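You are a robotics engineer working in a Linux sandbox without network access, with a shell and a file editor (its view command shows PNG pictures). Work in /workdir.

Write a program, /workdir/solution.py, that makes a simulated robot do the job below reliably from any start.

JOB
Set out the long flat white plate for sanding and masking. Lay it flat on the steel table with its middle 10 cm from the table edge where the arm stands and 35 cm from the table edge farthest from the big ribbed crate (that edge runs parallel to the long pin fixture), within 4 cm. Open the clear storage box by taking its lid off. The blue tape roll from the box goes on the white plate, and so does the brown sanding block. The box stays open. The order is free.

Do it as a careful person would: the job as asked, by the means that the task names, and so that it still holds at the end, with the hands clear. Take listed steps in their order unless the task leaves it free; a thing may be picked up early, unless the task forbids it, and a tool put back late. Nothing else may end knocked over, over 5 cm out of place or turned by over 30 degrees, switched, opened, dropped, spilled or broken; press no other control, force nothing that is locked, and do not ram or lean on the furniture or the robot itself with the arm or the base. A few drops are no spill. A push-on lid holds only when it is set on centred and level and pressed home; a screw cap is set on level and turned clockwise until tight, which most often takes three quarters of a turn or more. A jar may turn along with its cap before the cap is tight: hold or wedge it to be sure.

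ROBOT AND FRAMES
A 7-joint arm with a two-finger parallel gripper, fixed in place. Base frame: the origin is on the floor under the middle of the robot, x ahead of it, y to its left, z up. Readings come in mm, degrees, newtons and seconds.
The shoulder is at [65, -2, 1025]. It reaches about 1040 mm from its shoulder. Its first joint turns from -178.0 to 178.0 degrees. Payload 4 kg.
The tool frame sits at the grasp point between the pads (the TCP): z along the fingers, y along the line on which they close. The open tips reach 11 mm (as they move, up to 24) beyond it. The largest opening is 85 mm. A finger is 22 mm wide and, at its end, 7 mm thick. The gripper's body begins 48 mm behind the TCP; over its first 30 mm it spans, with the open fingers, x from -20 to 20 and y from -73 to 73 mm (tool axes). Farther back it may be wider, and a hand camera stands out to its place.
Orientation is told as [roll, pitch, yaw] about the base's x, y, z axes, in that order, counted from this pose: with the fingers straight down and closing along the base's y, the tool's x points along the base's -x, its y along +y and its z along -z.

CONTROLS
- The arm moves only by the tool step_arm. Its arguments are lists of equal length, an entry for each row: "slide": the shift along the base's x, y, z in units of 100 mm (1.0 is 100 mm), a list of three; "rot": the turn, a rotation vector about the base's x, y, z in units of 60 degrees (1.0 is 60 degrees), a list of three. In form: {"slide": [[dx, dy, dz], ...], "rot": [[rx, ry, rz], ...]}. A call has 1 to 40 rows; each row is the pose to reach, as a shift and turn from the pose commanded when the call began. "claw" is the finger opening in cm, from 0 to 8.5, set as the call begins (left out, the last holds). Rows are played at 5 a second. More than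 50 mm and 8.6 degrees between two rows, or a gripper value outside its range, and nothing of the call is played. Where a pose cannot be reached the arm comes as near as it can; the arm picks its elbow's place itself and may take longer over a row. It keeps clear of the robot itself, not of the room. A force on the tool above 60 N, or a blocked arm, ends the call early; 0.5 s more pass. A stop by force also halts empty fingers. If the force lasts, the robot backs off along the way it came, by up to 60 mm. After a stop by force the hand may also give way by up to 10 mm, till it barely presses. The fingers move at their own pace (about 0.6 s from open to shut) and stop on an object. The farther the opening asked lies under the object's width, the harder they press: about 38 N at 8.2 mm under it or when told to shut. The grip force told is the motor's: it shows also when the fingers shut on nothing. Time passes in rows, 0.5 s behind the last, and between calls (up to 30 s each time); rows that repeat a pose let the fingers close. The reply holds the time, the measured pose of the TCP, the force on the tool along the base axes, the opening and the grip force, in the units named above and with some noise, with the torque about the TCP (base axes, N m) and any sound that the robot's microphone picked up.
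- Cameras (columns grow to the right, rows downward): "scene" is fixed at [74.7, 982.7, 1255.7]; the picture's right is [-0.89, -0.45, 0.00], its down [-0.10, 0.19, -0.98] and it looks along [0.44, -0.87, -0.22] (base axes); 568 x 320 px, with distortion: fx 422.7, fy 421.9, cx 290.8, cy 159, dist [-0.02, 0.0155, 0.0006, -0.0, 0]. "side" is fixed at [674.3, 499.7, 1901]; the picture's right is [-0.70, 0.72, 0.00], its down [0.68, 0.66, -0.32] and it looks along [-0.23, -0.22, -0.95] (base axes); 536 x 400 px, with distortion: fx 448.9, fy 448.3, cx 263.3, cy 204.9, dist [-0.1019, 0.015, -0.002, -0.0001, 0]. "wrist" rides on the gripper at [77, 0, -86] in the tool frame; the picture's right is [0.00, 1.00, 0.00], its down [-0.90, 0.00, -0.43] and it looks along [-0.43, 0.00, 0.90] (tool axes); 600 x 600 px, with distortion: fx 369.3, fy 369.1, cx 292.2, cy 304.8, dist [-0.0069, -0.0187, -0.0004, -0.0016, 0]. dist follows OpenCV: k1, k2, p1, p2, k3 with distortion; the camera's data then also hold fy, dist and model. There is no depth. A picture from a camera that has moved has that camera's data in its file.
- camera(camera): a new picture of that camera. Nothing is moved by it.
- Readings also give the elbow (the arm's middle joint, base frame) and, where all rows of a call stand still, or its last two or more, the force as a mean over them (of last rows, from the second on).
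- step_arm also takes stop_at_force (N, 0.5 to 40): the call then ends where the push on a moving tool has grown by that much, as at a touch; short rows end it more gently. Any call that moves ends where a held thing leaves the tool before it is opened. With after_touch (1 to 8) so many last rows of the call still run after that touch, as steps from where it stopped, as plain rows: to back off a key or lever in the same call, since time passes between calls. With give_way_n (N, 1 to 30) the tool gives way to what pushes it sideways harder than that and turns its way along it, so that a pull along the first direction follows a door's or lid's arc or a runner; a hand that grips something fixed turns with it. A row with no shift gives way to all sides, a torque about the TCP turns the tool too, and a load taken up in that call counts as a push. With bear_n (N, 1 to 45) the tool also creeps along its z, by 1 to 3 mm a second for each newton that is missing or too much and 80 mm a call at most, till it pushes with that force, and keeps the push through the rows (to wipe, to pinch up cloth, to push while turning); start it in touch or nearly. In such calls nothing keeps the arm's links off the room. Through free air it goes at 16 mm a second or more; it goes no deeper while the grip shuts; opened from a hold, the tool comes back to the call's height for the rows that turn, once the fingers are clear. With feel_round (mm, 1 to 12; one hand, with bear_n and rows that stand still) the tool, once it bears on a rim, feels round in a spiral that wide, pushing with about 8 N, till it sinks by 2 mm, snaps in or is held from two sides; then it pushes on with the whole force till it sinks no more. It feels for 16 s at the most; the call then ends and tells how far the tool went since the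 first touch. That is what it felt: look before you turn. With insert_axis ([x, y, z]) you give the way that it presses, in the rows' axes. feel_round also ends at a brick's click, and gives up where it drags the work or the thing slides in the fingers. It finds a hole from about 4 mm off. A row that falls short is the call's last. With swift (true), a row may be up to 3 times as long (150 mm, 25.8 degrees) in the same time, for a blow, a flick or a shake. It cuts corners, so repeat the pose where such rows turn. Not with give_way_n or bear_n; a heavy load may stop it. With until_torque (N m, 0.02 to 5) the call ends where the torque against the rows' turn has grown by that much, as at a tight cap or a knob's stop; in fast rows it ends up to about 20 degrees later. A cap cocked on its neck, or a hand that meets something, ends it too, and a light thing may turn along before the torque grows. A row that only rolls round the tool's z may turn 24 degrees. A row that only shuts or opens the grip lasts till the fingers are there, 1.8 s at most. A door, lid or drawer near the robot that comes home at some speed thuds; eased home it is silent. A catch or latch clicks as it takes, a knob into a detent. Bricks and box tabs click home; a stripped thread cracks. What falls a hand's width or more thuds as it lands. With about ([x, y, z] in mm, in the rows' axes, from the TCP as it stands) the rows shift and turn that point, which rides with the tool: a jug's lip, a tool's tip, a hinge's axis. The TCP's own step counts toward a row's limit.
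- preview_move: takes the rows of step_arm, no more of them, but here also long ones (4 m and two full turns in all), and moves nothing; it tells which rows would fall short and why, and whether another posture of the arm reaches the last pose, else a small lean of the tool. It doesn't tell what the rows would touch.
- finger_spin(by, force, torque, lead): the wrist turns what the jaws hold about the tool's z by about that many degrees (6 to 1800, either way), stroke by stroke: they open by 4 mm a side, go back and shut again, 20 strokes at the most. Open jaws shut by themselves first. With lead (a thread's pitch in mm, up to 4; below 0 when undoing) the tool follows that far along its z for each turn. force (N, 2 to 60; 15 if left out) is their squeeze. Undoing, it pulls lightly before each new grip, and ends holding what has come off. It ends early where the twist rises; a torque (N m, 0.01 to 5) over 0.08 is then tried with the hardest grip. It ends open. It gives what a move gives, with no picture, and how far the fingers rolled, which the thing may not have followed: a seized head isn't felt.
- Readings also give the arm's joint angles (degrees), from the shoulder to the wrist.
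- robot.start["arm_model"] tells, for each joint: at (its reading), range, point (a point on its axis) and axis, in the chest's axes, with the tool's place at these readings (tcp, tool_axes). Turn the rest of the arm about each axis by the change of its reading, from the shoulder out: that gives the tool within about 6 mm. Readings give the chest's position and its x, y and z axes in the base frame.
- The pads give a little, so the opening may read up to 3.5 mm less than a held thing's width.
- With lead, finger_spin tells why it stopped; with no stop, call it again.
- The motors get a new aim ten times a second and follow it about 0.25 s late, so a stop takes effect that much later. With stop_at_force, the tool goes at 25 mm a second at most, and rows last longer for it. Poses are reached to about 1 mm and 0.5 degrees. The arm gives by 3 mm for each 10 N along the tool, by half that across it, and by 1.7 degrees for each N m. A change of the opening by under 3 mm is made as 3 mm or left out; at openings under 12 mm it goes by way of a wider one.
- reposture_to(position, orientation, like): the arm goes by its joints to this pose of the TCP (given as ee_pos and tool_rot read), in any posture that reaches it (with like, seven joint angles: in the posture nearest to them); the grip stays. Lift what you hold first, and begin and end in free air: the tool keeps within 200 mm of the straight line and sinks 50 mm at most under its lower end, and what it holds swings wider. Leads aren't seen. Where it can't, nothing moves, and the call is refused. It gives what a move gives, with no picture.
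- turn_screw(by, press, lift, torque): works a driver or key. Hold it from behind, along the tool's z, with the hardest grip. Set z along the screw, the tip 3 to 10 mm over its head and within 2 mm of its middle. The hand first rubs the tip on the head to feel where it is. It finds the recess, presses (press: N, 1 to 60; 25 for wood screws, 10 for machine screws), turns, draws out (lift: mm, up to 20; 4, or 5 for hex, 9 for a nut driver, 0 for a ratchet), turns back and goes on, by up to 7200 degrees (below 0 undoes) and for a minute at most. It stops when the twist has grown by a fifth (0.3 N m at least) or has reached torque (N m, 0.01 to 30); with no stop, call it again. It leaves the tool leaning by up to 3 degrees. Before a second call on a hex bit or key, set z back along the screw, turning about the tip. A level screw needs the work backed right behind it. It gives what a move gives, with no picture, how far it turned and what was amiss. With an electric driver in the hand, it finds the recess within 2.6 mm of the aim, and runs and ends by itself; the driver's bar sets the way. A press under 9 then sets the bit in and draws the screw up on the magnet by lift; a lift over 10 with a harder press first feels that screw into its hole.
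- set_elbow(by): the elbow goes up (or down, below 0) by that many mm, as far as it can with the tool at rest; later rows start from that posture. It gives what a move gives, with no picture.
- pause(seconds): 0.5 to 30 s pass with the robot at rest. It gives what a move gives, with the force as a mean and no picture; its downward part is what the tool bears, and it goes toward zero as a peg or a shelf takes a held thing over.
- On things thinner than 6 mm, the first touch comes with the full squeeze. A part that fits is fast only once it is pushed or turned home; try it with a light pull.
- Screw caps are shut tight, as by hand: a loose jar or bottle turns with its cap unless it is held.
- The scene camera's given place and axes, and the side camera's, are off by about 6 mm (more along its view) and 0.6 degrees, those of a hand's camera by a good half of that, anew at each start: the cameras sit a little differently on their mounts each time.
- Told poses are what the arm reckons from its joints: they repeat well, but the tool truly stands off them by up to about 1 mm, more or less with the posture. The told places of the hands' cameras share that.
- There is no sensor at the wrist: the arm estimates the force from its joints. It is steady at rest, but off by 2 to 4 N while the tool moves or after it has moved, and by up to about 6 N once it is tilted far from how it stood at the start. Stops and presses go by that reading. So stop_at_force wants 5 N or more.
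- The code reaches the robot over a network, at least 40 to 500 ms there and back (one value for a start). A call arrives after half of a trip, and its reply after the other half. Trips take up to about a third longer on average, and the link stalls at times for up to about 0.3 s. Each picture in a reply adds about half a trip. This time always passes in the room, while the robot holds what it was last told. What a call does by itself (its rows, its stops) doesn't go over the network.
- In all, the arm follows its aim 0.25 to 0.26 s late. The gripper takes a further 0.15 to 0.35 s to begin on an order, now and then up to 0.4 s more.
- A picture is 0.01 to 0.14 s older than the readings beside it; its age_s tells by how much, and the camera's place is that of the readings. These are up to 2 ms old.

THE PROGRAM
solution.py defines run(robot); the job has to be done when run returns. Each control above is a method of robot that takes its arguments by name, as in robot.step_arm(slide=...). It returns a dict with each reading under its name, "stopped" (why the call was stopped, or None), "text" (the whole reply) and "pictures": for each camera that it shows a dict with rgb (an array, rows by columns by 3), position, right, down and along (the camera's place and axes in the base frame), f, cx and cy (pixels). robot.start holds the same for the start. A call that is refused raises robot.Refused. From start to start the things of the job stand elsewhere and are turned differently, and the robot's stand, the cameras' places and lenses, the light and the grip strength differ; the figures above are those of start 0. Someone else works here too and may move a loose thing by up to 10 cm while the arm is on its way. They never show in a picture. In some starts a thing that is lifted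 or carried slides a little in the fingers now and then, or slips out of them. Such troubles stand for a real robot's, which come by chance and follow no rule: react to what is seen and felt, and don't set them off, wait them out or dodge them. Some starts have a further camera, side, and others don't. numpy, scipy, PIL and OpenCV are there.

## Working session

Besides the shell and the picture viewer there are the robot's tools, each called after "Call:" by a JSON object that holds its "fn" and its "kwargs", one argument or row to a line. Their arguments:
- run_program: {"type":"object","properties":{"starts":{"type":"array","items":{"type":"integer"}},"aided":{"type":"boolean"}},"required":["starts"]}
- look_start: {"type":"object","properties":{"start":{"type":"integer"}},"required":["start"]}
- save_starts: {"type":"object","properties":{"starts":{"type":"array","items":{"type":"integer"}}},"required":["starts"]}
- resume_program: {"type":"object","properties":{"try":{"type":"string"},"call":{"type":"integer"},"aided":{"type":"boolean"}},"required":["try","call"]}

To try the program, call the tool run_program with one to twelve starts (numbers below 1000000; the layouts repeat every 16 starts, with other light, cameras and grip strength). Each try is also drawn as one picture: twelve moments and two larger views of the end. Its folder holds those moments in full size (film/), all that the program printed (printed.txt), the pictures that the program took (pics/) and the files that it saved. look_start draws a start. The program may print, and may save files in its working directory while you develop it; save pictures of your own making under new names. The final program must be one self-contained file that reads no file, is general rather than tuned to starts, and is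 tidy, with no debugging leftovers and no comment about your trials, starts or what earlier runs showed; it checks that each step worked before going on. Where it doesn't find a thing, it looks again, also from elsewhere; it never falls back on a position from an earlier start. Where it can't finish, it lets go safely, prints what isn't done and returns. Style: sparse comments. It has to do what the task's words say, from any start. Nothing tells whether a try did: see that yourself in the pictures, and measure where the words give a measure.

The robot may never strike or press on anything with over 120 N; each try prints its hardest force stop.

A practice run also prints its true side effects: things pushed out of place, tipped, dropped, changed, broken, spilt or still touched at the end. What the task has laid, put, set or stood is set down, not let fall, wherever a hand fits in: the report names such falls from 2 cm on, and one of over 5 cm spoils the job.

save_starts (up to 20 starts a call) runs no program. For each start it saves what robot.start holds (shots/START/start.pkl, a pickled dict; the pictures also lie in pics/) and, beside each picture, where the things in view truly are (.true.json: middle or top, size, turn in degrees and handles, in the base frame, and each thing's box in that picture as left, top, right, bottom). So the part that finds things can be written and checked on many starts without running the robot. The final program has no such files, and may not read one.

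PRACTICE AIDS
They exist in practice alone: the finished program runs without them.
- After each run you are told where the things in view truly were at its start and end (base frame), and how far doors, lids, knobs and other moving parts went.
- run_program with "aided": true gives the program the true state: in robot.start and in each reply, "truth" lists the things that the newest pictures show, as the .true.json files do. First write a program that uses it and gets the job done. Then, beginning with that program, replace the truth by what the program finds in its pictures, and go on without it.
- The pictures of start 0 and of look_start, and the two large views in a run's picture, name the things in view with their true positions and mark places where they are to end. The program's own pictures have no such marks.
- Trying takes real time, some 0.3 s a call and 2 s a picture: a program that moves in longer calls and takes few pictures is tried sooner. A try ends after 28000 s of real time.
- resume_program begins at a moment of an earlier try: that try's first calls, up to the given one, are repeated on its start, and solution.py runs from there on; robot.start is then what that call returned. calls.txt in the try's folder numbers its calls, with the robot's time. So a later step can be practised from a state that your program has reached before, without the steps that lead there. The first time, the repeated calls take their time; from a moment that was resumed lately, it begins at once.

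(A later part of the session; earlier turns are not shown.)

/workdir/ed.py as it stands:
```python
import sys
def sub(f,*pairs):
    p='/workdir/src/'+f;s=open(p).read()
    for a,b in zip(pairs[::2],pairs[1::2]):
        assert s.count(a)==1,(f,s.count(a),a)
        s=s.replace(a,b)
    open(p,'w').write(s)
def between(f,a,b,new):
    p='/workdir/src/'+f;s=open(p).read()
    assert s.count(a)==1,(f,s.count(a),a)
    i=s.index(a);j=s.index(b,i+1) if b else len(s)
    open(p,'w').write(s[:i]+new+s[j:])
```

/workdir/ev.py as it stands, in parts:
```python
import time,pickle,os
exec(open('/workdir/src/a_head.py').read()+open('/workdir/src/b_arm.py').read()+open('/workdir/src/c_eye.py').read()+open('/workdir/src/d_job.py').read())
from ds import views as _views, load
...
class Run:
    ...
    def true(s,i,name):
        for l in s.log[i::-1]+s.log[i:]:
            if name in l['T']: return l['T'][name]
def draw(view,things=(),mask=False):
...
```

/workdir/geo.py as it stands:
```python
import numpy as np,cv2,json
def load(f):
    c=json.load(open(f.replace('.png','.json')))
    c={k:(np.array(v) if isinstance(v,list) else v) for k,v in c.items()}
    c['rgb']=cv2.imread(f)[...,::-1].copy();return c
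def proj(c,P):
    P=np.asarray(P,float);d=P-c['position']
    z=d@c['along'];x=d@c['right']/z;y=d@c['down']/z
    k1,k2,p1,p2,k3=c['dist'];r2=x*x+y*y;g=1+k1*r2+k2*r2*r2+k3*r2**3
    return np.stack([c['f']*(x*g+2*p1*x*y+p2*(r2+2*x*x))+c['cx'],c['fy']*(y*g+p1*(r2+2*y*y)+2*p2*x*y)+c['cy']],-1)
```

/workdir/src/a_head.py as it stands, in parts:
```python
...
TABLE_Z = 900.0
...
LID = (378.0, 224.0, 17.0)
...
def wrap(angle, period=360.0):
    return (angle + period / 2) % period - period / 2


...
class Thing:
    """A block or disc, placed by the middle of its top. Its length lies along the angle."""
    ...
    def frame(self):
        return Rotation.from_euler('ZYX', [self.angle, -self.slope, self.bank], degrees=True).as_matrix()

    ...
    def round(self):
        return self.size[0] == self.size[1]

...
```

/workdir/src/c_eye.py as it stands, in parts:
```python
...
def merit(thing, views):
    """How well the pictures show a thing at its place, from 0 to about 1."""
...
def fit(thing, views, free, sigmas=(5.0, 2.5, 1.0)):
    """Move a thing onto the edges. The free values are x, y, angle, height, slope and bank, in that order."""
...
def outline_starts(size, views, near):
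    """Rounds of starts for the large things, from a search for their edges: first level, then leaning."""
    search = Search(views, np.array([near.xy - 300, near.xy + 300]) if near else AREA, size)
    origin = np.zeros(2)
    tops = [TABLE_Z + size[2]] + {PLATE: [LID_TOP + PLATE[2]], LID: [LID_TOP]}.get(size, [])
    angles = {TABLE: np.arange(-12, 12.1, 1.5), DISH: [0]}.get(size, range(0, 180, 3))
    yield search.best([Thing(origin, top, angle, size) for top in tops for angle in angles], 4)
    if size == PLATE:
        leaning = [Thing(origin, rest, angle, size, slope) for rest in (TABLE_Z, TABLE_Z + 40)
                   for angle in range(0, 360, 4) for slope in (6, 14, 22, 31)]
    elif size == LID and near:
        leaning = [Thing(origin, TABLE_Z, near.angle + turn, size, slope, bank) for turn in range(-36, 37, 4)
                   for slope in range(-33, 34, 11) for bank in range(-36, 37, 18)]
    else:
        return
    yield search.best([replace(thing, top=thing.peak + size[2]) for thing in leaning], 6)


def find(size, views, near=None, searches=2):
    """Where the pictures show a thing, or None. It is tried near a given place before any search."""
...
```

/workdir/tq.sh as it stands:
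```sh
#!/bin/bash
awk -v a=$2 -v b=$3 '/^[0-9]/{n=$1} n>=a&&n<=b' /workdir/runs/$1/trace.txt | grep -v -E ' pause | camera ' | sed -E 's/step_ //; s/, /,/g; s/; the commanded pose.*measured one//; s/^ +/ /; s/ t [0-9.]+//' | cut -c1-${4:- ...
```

Call:
{"fn": "run_program", "kwargs": {
  "starts": [0,1,2,3,6,10,16,23,28,31],
  "aided": true
}}

```text
start 0: the program ran to its end; ended at 1125 s after 403 calls; force stops 0; side effects: none; picture: runs/031_start0/film.png
truly, at the start (base frame, mm): flat white plate middle [620.0, 206.0, 1038.0], turned 180.0 degrees; bare table strip top [370.0, 245.0, 900.0], turned 180.0 degrees; clear storage box middle [642.0, 211.0, 963.0], turned -174.0 degrees; tape roll middle [651.0, 319.0, 990.0], turned 180.0 degrees; sanding block middle [360.0, 226.0, 933.0], turned 180.0 degrees; steel parts dish middle [360.0, 226.0, 921.0], turned 180.0 degrees
truly, at the end (base frame, mm): flat white plate middle [345.0, 501.0, 903.0], turned -115.0 degrees; bare table strip top [370.0, 245.0, 900.0], turned 180.0 degrees; clear storage box middle [645.0, 211.0, 963.0], turned -174.0 degrees; tape roll middle [653.0, 319.0, 990.0], turned -180.0 degrees; sanding block middle [315.0, 433.0, 921.0], turned -115.0 degrees; steel parts dish middle [360.0, 226.0, 921.0], turned -180.0 degrees; sealed pack of bushes middle [633.0, 318.0, 941.0], turned -174.0 degrees; storage box lid middle [675.0, 432.0, 999.0], turned -108.0 degrees; sealed pack of bushes middle [645.0, 211.0, 947.0], turned -174.0 degrees
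Interrupted: EMULATED the held thing left the tool
Interrupted: the lid was not found
Interrupted: the lid was not found
Interrupted: the lid was not found
Interrupted: the lid was not found
Interrupted: the lid was not found
Interrupted: the lid was not found
Interrupted: the lid was not found
Interrupted: the hand cannot get at the tape roll in the box
Interrupted: the hand cannot get at the tape roll in the box
Interrupted: the hand cannot get at the tape roll in the box
Interrupted: the hand cannot get at the tape roll in the box
Interrupted: the hand cannot get at the tape roll in the box
Interrupted: the hand cannot get at the tape roll in the box
Interrupted: the hand cannot get at the tape roll in the box
Interrupted: the hand cannot get at the tape roll in the box
Not done: taking the lid off; putting the tape roll on the plate

start 1: the program ran to its end; ended at 609 s after 251 calls; force stops 0; side effects: none; picture: runs/031_start1/film.png
truly, at the start (base frame, mm): flat white plate middle [620.0, 232.0, 1038.0], turned 180.0 degrees; bare table strip top [370.0, 295.0, 900.0], turned 180.0 degrees; clear storage box middle [642.0, 237.0, 963.0], turned -174.0 degrees; tape roll middle [651.0, 345.0, 990.0], turned 180.0 degrees; sanding block middle [360.0, 252.0, 933.0], turned 180.0 degrees
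truly, at the end (base frame, mm): flat white plate middle [344.0, 547.0, 903.0], turned -60.0 degrees; bare table strip top [370.0, 295.0, 900.0], turned 180.0 degrees; clear storage box middle [642.0, 237.0, 963.0], turned -174.0 degrees; tape roll middle [316.0, 596.0, 918.0], turned -170.0 degrees; sanding block middle [268.0, 677.0, 933.0], turned -60.0 degrees
Interrupted: EMULATED the held thing left the tool
Not done: taking the lid off

start 2: the program ran to its end; ended at 315 s after 150 calls; force stops 0; side effects: none; picture: runs/031_start2/film.png
truly, at the start (base frame, mm): flat white plate middle [620.0, 282.0, 1038.0], turned 180.0 degrees; bare table strip top [370.0, 295.0, 900.0], turned 180.0 degrees; clear storage box middle [642.0, 287.0, 963.0], turned -174.0 degrees; tape roll middle [651.0, 395.0, 990.0], turned 180.0 degrees; sanding block middle [360.0, 302.0, 933.0], turned 180.0 degrees; steel parts dish middle [360.0, 302.0, 921.0], turned 180.0 degrees; storage box lid middle [642.0, 287.0, 1026.0], turned -174.0 degrees; label roll middle [676.0, 206.0, 960.0], turned -174.0 degrees; sealed pack of bushes middle [642.0, 287.0, 947.0], turned -174.0 degrees
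truly, at the end (base frame, mm): flat white plate middle [338.0, 565.0, 903.0], turned -55.0 degrees; bare table strip top [370.0, 295.0, 900.0], turned 180.0 degrees; clear storage box middle [643.0, 287.0, 963.0], turned -174.0 degrees; tape roll middle [305.0, 612.0, 918.0], turned -173.0 degrees; sanding block middle [382.0, 506.0, 921.0], turned -55.0 degrees; steel parts dish middle [360.0, 302.0, 921.0], turned 180.0 degrees; sealed pack of bushes middle [631.0, 394.0, 941.0], turned -174.0 degrees; storage box lid middle [531.0, 695.0, 908.0], turned -160.0 degrees; sealed pack of bushes middle [643.0, 287.0, 947.0], turned -174.0 degrees; label roll middle [677.0, 205.0, 960.0], turned -177.0 degrees
Interrupted: EMULATED the held thing left the tool
Done.

start 3: the program ran to its end; ended at 1222 s after 403 calls; force stops 0; side effects: none; picture: runs/031_start3/film.png
truly, at the start (base frame, mm): flat white plate middle [664.0, 180.0, 1038.0], turned 180.0 degrees; bare table strip top [370.0, 345.0, 900.0], turned 180.0 degrees; clear storage box middle [686.0, 185.0, 963.0], turned -174.0 degrees; tape roll middle [695.0, 293.0, 990.0], turned 180.0 degrees; sanding block middle [404.0, 200.0, 933.0], turned 180.0 degrees; steel parts dish middle [404.0, 200.0, 921.0], turned 180.0 degrees; storage box lid middle [686.0, 185.0, 1026.0], turned -174.0 degrees; label roll middle [720.0, 104.0, 960.0], turned -174.0 degrees
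truly, at the end (base frame, mm): flat white plate middle [342.0, 598.0, 903.0], turned -90.0 degrees; bare table strip top [370.0, 345.0, 900.0], turned 180.0 degrees; clear storage box middle [690.0, 185.0, 963.0], turned -174.0 degrees; tape roll middle [697.0, 293.0, 990.0], turned -180.0 degrees; sanding block middle [343.0, 523.0, 921.0], turned -90.0 degrees; steel parts dish middle [404.0, 200.0, 921.0], turned 180.0 degrees; storage box lid middle [673.0, 432.0, 985.0], turned -95.0 degrees; sealed pack of bushes middle [677.0, 292.0, 941.0], turned -174.0 degrees
Interrupted: EMULATED the held thing left the tool
Interrupted: the lid was not found
Interrupted: the lid was not found
Interrupted: the lid was not found
Interrupted: the lid was not found
Interrupted: the lid was not found
Interrupted: the lid was not found
Interrupted: the lid was not found
Interrupted: the hand cannot get at the tape roll in the box
Interrupted: the hand cannot get at the tape roll in the box
Interrupted: the hand cannot get at the tape roll in the box
Interrupted: the hand cannot get at the tape roll in the box
Interrupted: the hand cannot get at the tape roll in the box
Interrupted: the hand cannot get at the tape roll in the box
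Interrupted: the hand cannot get at the tape roll in the box
Interrupted: the hand cannot get at the tape roll in the box
Not done: taking the lid off; putting the tape roll on the plate

start 6: the program ran to its end; ended at 1082 s after 372 calls; force stops 0; side effects: none; picture: runs/031_start6/film.png
truly, at the start (base frame, mm): flat white plate middle [620.0, 120.0, 1038.0], turned 180.0 degrees; bare table strip top [370.0, 245.0, 900.0], turned 180.0 degrees; clear storage box middle [642.0, 125.0, 963.0], turned -174.0 degrees; tape roll middle [651.0, 233.0, 990.0], turned 180.0 degrees; sanding block middle [360.0, 140.0, 933.0], turned 180.0 degrees; steel parts dish middle [360.0, 140.0, 921.0], turned 180.0 degrees; storage box lid middle [642.0, 125.0, 1026.0], turned -174.0 degrees; sealed pack of bushes middle [631.0, 232.0, 941.0], turned -174.0 degrees; sealed pack of bushes middle [642.0, 125.0, 947.0], turned -174.0 degrees; label roll middle [676.0, 44.0, 960.0], turned -174.0 degrees
truly, at the end (base frame, mm): flat white plate middle [341.0, 500.0, 903.0], turned -90.0 degrees; bare table strip top [370.0, 245.0, 900.0], turned 180.0 degrees; clear storage box middle [643.0, 125.0, 963.0], turned -174.0 degrees; tape roll middle [340.0, 558.0, 918.0], turned 141.0 degrees; sanding block middle [342.0, 426.0, 921.0], turned -90.0 degrees; steel parts dish middle [360.0, 140.0, 921.0], turned 180.0 degrees; storage box lid middle [627.0, 453.0, 971.0], turned -116.0 degrees; sealed pack of bushes middle [631.0, 232.0, 941.0], turned -174.0 degrees
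Interrupted: EMULATED the held thing left the tool
Interrupted: the lid was not found
Interrupted: the lid was not found
Interrupted: the lid was not found
Interrupted: the lid was not found
Interrupted: the lid was not found
Interrupted: the lid was not found
Interrupted: the lid was not found
Not done: taking the lid off

start 10: the program ran to its end; ended at 347 s after 150 calls; force stops 0; side effects: none; picture: runs/031_start10/film.png
truly, at the start (base frame, mm): flat white plate middle [738.0, 130.0, 1038.0], turned 180.0 degrees; bare table strip top [420.0, 295.0, 900.0], turned 180.0 degrees; clear storage box middle [760.0, 135.0, 963.0], turned -174.0 degrees; tape roll middle [769.0, 243.0, 990.0], turned 180.0 degrees; sanding block middle [478.0, 150.0, 933.0], turned 180.0 degrees; steel parts dish middle [478.0, 150.0, 921.0], turned 180.0 degrees; storage box lid middle [760.0, 135.0, 1026.0], turned -174.0 degrees
truly, at the end (base frame, mm): flat white plate middle [391.0, 548.0, 903.0], turned -90.0 degrees; bare table strip top [420.0, 295.0, 900.0], turned 180.0 degrees; clear storage box middle [762.0, 135.0, 963.0], turned -174.0 degrees; tape roll middle [391.0, 605.0, 918.0], turned -173.0 degrees; sanding block middle [391.0, 472.0, 921.0], turned -90.0 degrees; steel parts dish middle [478.0, 150.0, 921.0], turned 180.0 degrees; storage box lid middle [657.0, 579.0, 908.0], turned -174.0 degrees
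Interrupted: EMULATED the held thing left the tool
Done.

start 16: the program ran to its end; ended at 520 s after 249 calls; force stops 0; side effects: none; picture: runs/031_start16/film.png
truly, at the start (base frame, mm): flat white plate middle [620.0, 206.0, 1038.0], turned 180.0 degrees; bare table strip top [370.0, 245.0, 900.0], turned 180.0 degrees; clear storage box middle [642.0, 211.0, 963.0], turned -174.0 degrees; tape roll middle [651.0, 319.0, 990.0], turned 180.0 degrees; sanding block middle [360.0, 226.0, 933.0], turned 180.0 degrees; steel parts dish middle [360.0, 226.0, 921.0], turned 180.0 degrees
truly, at the end (base frame, mm): flat white plate middle [342.0, 501.0, 903.0], turned -115.0 degrees; bare table strip top [370.0, 245.0, 900.0], turned 180.0 degrees; clear storage box middle [643.0, 211.0, 963.0], turned -174.0 degrees; tape roll middle [365.0, 553.0, 918.0], turned 137.0 degrees; sanding block middle [310.0, 435.0, 921.0], turned -115.0 degrees; steel parts dish middle [360.0, 226.0, 921.0], turned 180.0 degrees; storage box lid middle [571.0, 504.0, 981.0], turned -162.0 degrees; sealed pack of bushes middle [631.0, 318.0, 941.0], turned -174.0 degrees; sealed pack of bushes middle [643.0, 211.0, 947.0], turned -174.0 degrees
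Interrupted: EMULATED the held thing left the tool
Interrupted: the lid is no longer where it was
Interrupted: the lid is no longer where it was
Interrupted: the lid is no longer where it was
Interrupted: the lid is no longer where it was
Interrupted: the lid is no longer where it was
Interrupted: the lid is no longer where it was
Interrupted: the lid is no longer where it was
Interrupted: the tape roll is no longer where it was
Not done: taking the lid off

start 23: the program ran to its end; ended at 234 s after 120 calls; force stops 0; side effects: none; picture: runs/031_start23/film.png
truly, at the start (base frame, mm): flat white plate middle [567.0, 180.0, 1038.0], turned 180.0 degrees; bare table strip top [370.0, 345.0, 900.0], turned 180.0 degrees; clear storage box middle [589.0, 185.0, 963.0], turned -174.0 degrees; tape roll middle [598.0, 293.0, 990.0], turned 180.0 degrees; sanding block middle [307.0, 200.0, 933.0], turned 180.0 degrees; steel parts dish middle [307.0, 200.0, 921.0], turned 180.0 degrees; storage box lid middle [589.0, 185.0, 1026.0], turned -174.0 degrees; sealed pack of bushes middle [578.0, 292.0, 941.0], turned -174.0 degrees; sealed pack of bushes middle [589.0, 185.0, 947.0], turned -174.0 degrees
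truly, at the end (base frame, mm): flat white plate middle [339.0, 600.0, 903.0], turned -90.0 degrees; bare table strip top [370.0, 345.0, 900.0], turned 180.0 degrees; clear storage box middle [590.0, 185.0, 963.0], turned -174.0 degrees; tape roll middle [338.0, 659.0, 918.0], turned -169.0 degrees; sanding block middle [339.0, 526.0, 921.0], turned -90.0 degrees; steel parts dish middle [307.0, 200.0, 921.0], turned 180.0 degrees; sealed pack of bushes middle [578.0, 292.0, 941.0], turned -174.0 degrees; storage box lid middle [594.0, 630.0, 908.0], turned -169.0 degrees; sealed pack of bushes middle [590.0, 185.0, 947.0], turned -174.0 degrees
Interrupted: EMULATED the held thing left the tool
Done.

start 28: the program ran to its end; ended at 1150 s after 403 calls; force stops 0; side effects: none; picture: runs/031_start28/film.png
truly, at the start (base frame, mm): flat white plate middle [620.0, 215.0, 1038.0], turned -180.0 degrees; bare table strip top [370.0, 345.0, 900.0], turned 180.0 degrees; clear storage box middle [642.0, 220.0, 963.0], turned -174.0 degrees; tape roll middle [651.0, 329.0, 990.0], turned -180.0 degrees; sanding block middle [360.0, 235.0, 933.0], turned -180.0 degrees; steel parts dish middle [360.0, 235.0, 921.0], turned -180.0 degrees; storage box lid middle [642.0, 220.0, 1026.0], turned -174.0 degrees; label roll middle [676.0, 139.0, 960.0], turned -174.0 degrees; sealed pack of bushes middle [642.0, 220.0, 947.0], turned -174.0 degrees
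truly, at the end (base frame, mm): flat white plate middle [344.0, 601.0, 903.0], turned -91.0 degrees; bare table strip top [370.0, 345.0, 900.0], turned 180.0 degrees; clear storage box middle [642.0, 219.0, 963.0], turned -174.0 degrees; tape roll middle [652.0, 328.0, 990.0], turned 180.0 degrees; sanding block middle [345.0, 527.0, 921.0], turned -91.0 degrees; steel parts dish middle [360.0, 235.0, 921.0], turned 180.0 degrees; storage box lid middle [618.0, 505.0, 971.0], turned -94.0 degrees; sealed pack of bushes middle [632.0, 327.0, 941.0], turned -174.0 degrees; sealed pack of bushes middle [642.0, 220.0, 947.0], turned -175.0 degrees
Interrupted: EMULATED the held thing left the tool
Interrupted: the lid was not found
Interrupted: the lid was not found
Interrupted: the lid was not found
Interrupted: the lid was not found
Interrupted: the lid was not found
Interrupted: the lid was not found
Interrupted: the lid was not found
Interrupted: the hand cannot get at the tape roll in the box
Interrupted: the hand cannot get at the tape roll in the box
Interrupted: the hand cannot get at the tape roll in the box
Interrupted: the hand cannot get at the tape roll in the box
Interrupted: the hand cannot get at the tape roll in the box
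Interrupted: the hand cannot get at the tape roll in the box
Interrupted: the hand cannot get at the tape roll in the box
Interrupted: the hand cannot get at the tape roll in the box
Not done: taking the lid off; putting the tape roll on the plate

start 31: the program ran to its end; ended at 331 s after 173 calls; force stops 0; side effects: none; picture: runs/031_start31/film.png
truly, at the start (base frame, mm): flat white plate middle [620.0, 194.0, 1038.0], turned 180.0 degrees; bare table strip top [370.0, 245.0, 900.0], turned 180.0 degrees; clear storage box middle [642.0, 199.0, 963.0], turned -174.0 degrees; tape roll middle [651.0, 307.0, 990.0], turned 180.0 degrees; sanding block middle [360.0, 214.0, 933.0], turned 180.0 degrees; steel parts dish middle [360.0, 214.0, 921.0], turned 180.0 degrees; storage box lid middle [642.0, 199.0, 1026.0], turned -174.0 degrees; sealed pack of bushes middle [642.0, 199.0, 947.0], turned -174.0 degrees; label roll middle [676.0, 118.0, 960.0], turned -174.0 degrees; sealed pack of bushes middle [631.0, 306.0, 941.0], turned -174.0 degrees
truly, at the end (base frame, mm): flat white plate middle [343.0, 496.0, 903.0], turned -115.0 degrees; bare table strip top [370.0, 245.0, 900.0], turned 180.0 degrees; clear storage box middle [643.0, 199.0, 963.0], turned -174.0 degrees; tape roll middle [369.0, 548.0, 918.0], turned -176.0 degrees; sanding block middle [312.0, 427.0, 921.0], turned -115.0 degrees; steel parts dish middle [360.0, 214.0, 921.0], turned 180.0 degrees; sealed pack of bushes middle [631.0, 306.0, 941.0], turned -174.0 degrees; sealed pack of bushes middle [643.0, 199.0, 947.0], turned -174.0 degrees; storage box lid middle [610.0, 610.0, 908.0], turned -177.0 degrees
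Interrupted: stopped in row 6: the held thing left the tool; the commanded pose is now the measured one
Interrupted: stopped in row 5: the held thing left the tool; the commanded pose is now the measured one
Interrupted: EMULATED the held thing left the tool
Done.
```

```bash
cd /workdir && for s in 0 1 2 3 6 10 16 23 28 31; do echo "== $s $(grep -m1 drops runs/031_start$s/trace.txt)"; grep -E "EMULATED|TRUE storage" runs/031_start$s/trace.txt | sed -E 's/ q \[[^]]*\]//; s/ F \[[^]]*\]//; s/EMULATED.*/EMU/' | grep -A1 EMU | cut -c1-120; done; python3 - <<'EOF'
import cv2,glob,numpy as np
ims=[]
for s in (0,1,3,6,16,28):
    f=sorted(glob.glob(f'/workdir/runs/031_start{s}/film/*.png'))[5]
    im=cv2.resize(cv2.imread(f),(568,320));cv2.putText(im,str(s),(5,60),0,1,(0,0,255),2);ims.append(im)
cv2.imwrite('/workdir/v/pv.png',np.vstack([np.hstack(ims[i:i+2]) for i in (0,2,4)]))
EOF
```

```text
== 0 drops {'lid': 312}
55 lift_lid:1036 step_ 23 t 119.6 [533.2, 431.8, 1202.9] [54, 0, -82] w 0.0 EMU
      TRUE storage box lid (675.0, 432.0, 999.0) -108.0 35
== 1 drops {'lid': 357}
55 lift_lid:1036 step_ 23 t 128.3 [488.3, 495.4, 1203.4] [54, 0, -81] w 0.0 EMU
      TRUE storage box lid (620.0, 493.0, 971.0) -85.0 35
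== 2 drops {'lid': 217}
55 lift_lid:1036 step_ 22 t 130.3 [489.2, 410.6, 1202.9] [54, 0, -79] w 0.0 EMU
      TRUE storage box lid (599.0, 419.0, 1031.0) -176.0 3
== 3 drops {'lid': 337}
55 lift_lid:1036 step_ 24 t 138.3 [545.3, 425.8, 1203.4] [54, 0, -82] w 0.0 EMU
      TRUE storage box lid (673.0, 432.0, 985.0) -95.0 33
== 6 drops {'lid': 393}
55 lift_lid:1036 step_ 25 t 126.0 [535.5, 431.7, 1201.0] [54, 0, -88] w 0.0 EMU
      TRUE storage box lid (627.0, 452.0, 971.0) -115.0 35
== 10 drops {'lid': 313}
55 lift_lid:1036 step_ 25 t 133.3 [593.0, 355.0, 1202.1] [54, 0, -87] w 0.0 EMU
      TRUE storage box lid (706.0, 365.0, 997.0) -131.0 27
== 16 drops {'lid': 226}
55 lift_lid:1036 step_ 23 t 121.8 [521.6, 355.0, 1203.0] [54, 0, -82] w 0.0 EMU
      TRUE storage box lid (571.0, 503.0, 981.0) -162.0 22
== 23 drops {'lid': 620}
56 lift_lid:1037 step_ 9 t 123.7 [532.4, 615.1, 1111.9] [54, 0, -80] w 0.0 EMU
      TRUE storage box lid (594.0, 630.0, 908.0) -169.0 0
== 28 drops {'lid': 297}
55 lift_lid:1036 step_ 24 t 125.1 [518.1, 423.8, 1203.4] [54, 0, -77] w 0.0 EMU
      TRUE storage box lid (618.0, 505.0, 971.0) -94.0 35
== 31 drops {'lid': 442}
97 lift_lid:1036 step_ 24 t 189.2 [542.6, 545.3, 1202.9] [54, 0, -81] w 0.0 EMU
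      TRUE storage box lid (575.0, 593.0, 912.0) 178.0 2
```

View /workdir/v/pv.png

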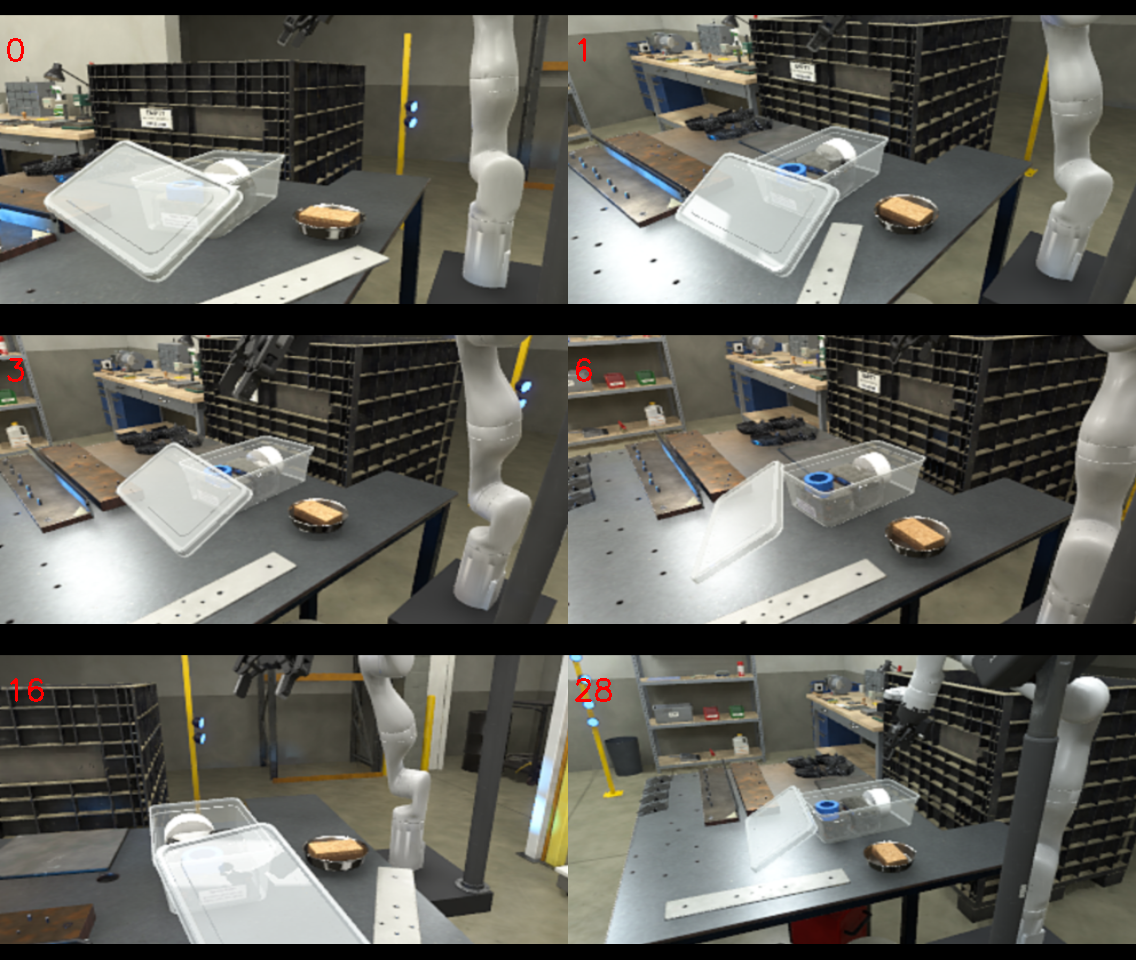

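```bash
cd /workdir && ./tq.sh 031_start16 56 80 150 | grep -v -E "TRUE (tape|sanding|steel|label|flat|clear)" | sed -E 's/ F \[[^]]*\]//; s/ q \[[^]]*\]//' | head -24; for s in 0 1 3 6 10 16 28; do grep -E "camera" runs/031_start$s/trace.txt | awk '$1>56' | head -7 | awk '{printf "%s:%s ",$1,$2}'; echo; done; cat ds.py
```

```text
56 release:1146 3 [521.6,355.0,1203.0] [54,0,-82] w 0.0  
57 <lambda>:1156 7 [485.4,350.7,1230.1] [54,0,-82] w 0.0  
58 stand_off:1135 1 [485.7,350.6,1229.6] [54,0,-82] w 0.0  
59 stand_off:1136 3 [485.7,350.6,1229.6] [54,0,-82] w 85.1  
60 stand_off:1137 repos 0 [430.1,305.7,1300.2] [0,24,-140] w 85.1  
61 seek:795 3 [538.1,307.0,1311.2] [0,30,-147] w 85.1  
 FIND lid 1 570,508,990 a110 s-21 b2 q0.78 err -0,2,1 tilt -1 39.3s
64 seek:801 2 [537.8,360.4,1325.7] [0,30,-143] w 85.1  
67 seek:801 7 [422.2,476.8,1325.8] [0,30,-127] w 85.1  
 FIND lid 2 570,508,990 a109 s-21 b2 q0.82 err -0,2,1 tilt -1 10.7s
70 hook_lid:1003 repos 0 [423.2,471.2,1231.5] [52,-21,-71] w 85.1  
73 <lambda>:1156 7 [386.5,469.1,1258.2] [52,-21,-71] w 85.1  
74 stand_off:1135 1 [386.9,469.1,1257.7] [52,-21,-71] w 85.1  
75 stand_off:1136 3 [386.9,469.0,1257.8] [52,-21,-71] w 85.1  
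76 stand_off:1137 repos 0 [334.6,393.2,1300.0] [0,24,-125] w 85.1  
77 seek:795 7 [503.0,441.6,1273.8] [0,26,-135] w 85.1  
 FIND lid 1 570,508,990 a109 s-21 b2 q0.81 err -0,2,1 tilt -1 35.7s
80 seek:801 3 [538.1,359.8,1324.9] [0,30,-143] w 85.1  
63:seek:795 66:seek:801 69:seek:801 72:seek:805 75:seek:805 78:seek:805 81:seek:805 
63:seek:795 66:seek:801 69:seek:801 81:seek:795 84:seek:801 87:seek:801 99:seek:795 
63:seek:795 66:seek:801 69:seek:801 72:seek:805 75:seek:805 78:seek:805 81:seek:805 
63:seek:795 66:seek:801 69:seek:801 72:seek:805 75:seek:805 78:seek:805 81:seek:805 
63:seek:795 66:seek:801 69:seek:801 72:hook_lid:1004 94:seek:795 97:seek:795 101:close_in:946 
63:seek:795 66:seek:801 69:seek:801 72:hook_lid:1004 79:seek:795 82:seek:801 85:seek:801 
63:seek:795 66:seek:801 69:seek:801 72:seek:805 75:seek:805 78:seek:805 81:seek:805 
import json,glob,numpy as np,cv2
from geo import load
def views(run):
    log=json.load(open(f'/workdir/runs/{run}/log.json'))
    fs=sorted(glob.glob(f'/workdir/runs/{run}/pics/*_wrist.png'))[1:]
    for l,f in zip(log,fs):
        l['file']=f;l['T']={t['name']:t for t in l['truth'] or []}
    return log
```

```bash
cd /workdir && cat > e6.py <<'EOF'
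from ed import *
sub('c_eye.py', '''    elif size == LID and near:
        leaning = [Thing(origin, TABLE_Z, near.angle + turn, size, slope, bank) for turn in range(-36, 37, 4)
                   for slope in range(-33, 34, 11) for bank in range(-36, 37, 18)]
''', '''    elif size == LID and near:
        leaning = [Thing(origin, TABLE_Z, angle, size, slope, bank) for angle in range(0, 180, 4)
                   for slope in range(-27, 28, 9) for bank in range(-36, 37, 12) if 12 < np.hypot(slope, bank) < 42]
''')
EOF
python3 e6.py; cat > t11.py <<'EOF'
import sys
exec(open('ev.py').read())
s=sys.argv[1]
r=Run('031_start%s'%s)
ns=[l['n'] for l in r.log]
t=r.true(ns.index(63),'storage box lid');b=r.true(0,'clear storage box')
near=Thing(np.array([b['centre'][0]+10.,b['centre'][1]+200]),1035,96,LID)
for group in ([63],[66,69]):
    vs=[r[ns.index(n)] for n in group]
    t0=time.process_time();f=find(LID,vs,near)
    print(s,group,t['centre'],t['yaw'],t['tilt'],'->',f and ((f.centre-f.frame[:,2]*8.5-t['centre']).round(),round(wrap(f.angle-90-t['yaw'],180)),round(f.slope),round(f.bank),round(merit(f,vs),2)),round(time.process_time()-t0,1))
if s=='16':
    v=[r[ns.index(72)]];g=fit(f,v,3);print('hook view',merit(f,v),merit(g,v),g.xy-f.xy);cv2.imwrite('v/pv.png',draw(v[0],[(f,(0,255,0)),(g,(0,0,255))]))
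EOF
nproc; for s in 0 1 3 6 10 16 28; do OMP_NUM_THREADS=1 python3 t11.py $s & done; wait
```

```text
2
16 [63] [571.0, 503.0, 981.0] -162.0 22 -> (array([-0.,  1.,  1.]), 2, -21, 2, np.float64(0.78)) 15.8
16 [66, 69] [571.0, 503.0, 981.0] -162.0 22 -> (array([-0.,  2.,  1.]), 1, -21, 2, np.float64(0.82)) 2.1
hook view 0.630980346938498 0.8410787576385296 [-12.81296922  -2.28024529]
0 [63] [675.0, 432.0, 999.0] -108.0 35 -> (array([ 3., -6.,  7.]), 8, -10, 30, np.float64(0.66)) 16.1
0 [66, 69] [675.0, 432.0, 999.0] -108.0 35 -> None 21.7
28 [63] [618.0, 505.0, 971.0] -94.0 35 -> (array([ 1., -6.,  7.]), 0, 0, -31, np.float64(0.72)) 15.8
28 [66, 69] [618.0, 505.0, 971.0] -94.0 35 -> (array([ 3., -7.,  6.]), 0, 0, 32, np.float64(0.74)) 22.4
1 [63] [620.0, 493.0, 971.0] -85.0 35 -> (array([ 2., -6.,  5.]), 1, -1, -32, np.float64(0.77)) 16.0
1 [66, 69] [620.0, 493.0, 971.0] -85.0 35 -> (array([ 2., -8.,  7.]), 1, -1, -32, np.float64(0.77)) 22.3
10 [63] [706.0, 365.0, 997.0] -131.0 27 -> (array([-3., -3.,  3.]), 6, -18, 17, np.float64(0.81)) 16.2
10 [66, 69] [706.0, 365.0, 997.0] -131.0 27 -> (array([-5., -4.,  4.]), 5, -19, 16, np.float64(0.76)) 22.8
6 [63] [627.0, 452.0, 971.0] -115.0 35 -> (array([-1., -4.,  5.]), 0, 1, 31, np.float64(0.81)) 16.2
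6 [66, 69] [627.0, 452.0, 971.0] -115.0 35 -> (array([-3., -4.,  6.]), 0, 0, 31, np.float64(0.83)) 23.7
3 [63] [673.0, 432.0, 985.0] -95.0 33 -> (array([ 1., -7.,  5.]), 4, -5, 30, np.float64(0.75)) 16.6
3 [66, 69] [673.0, 432.0, 985.0] -95.0 33 -> None 23.8
```

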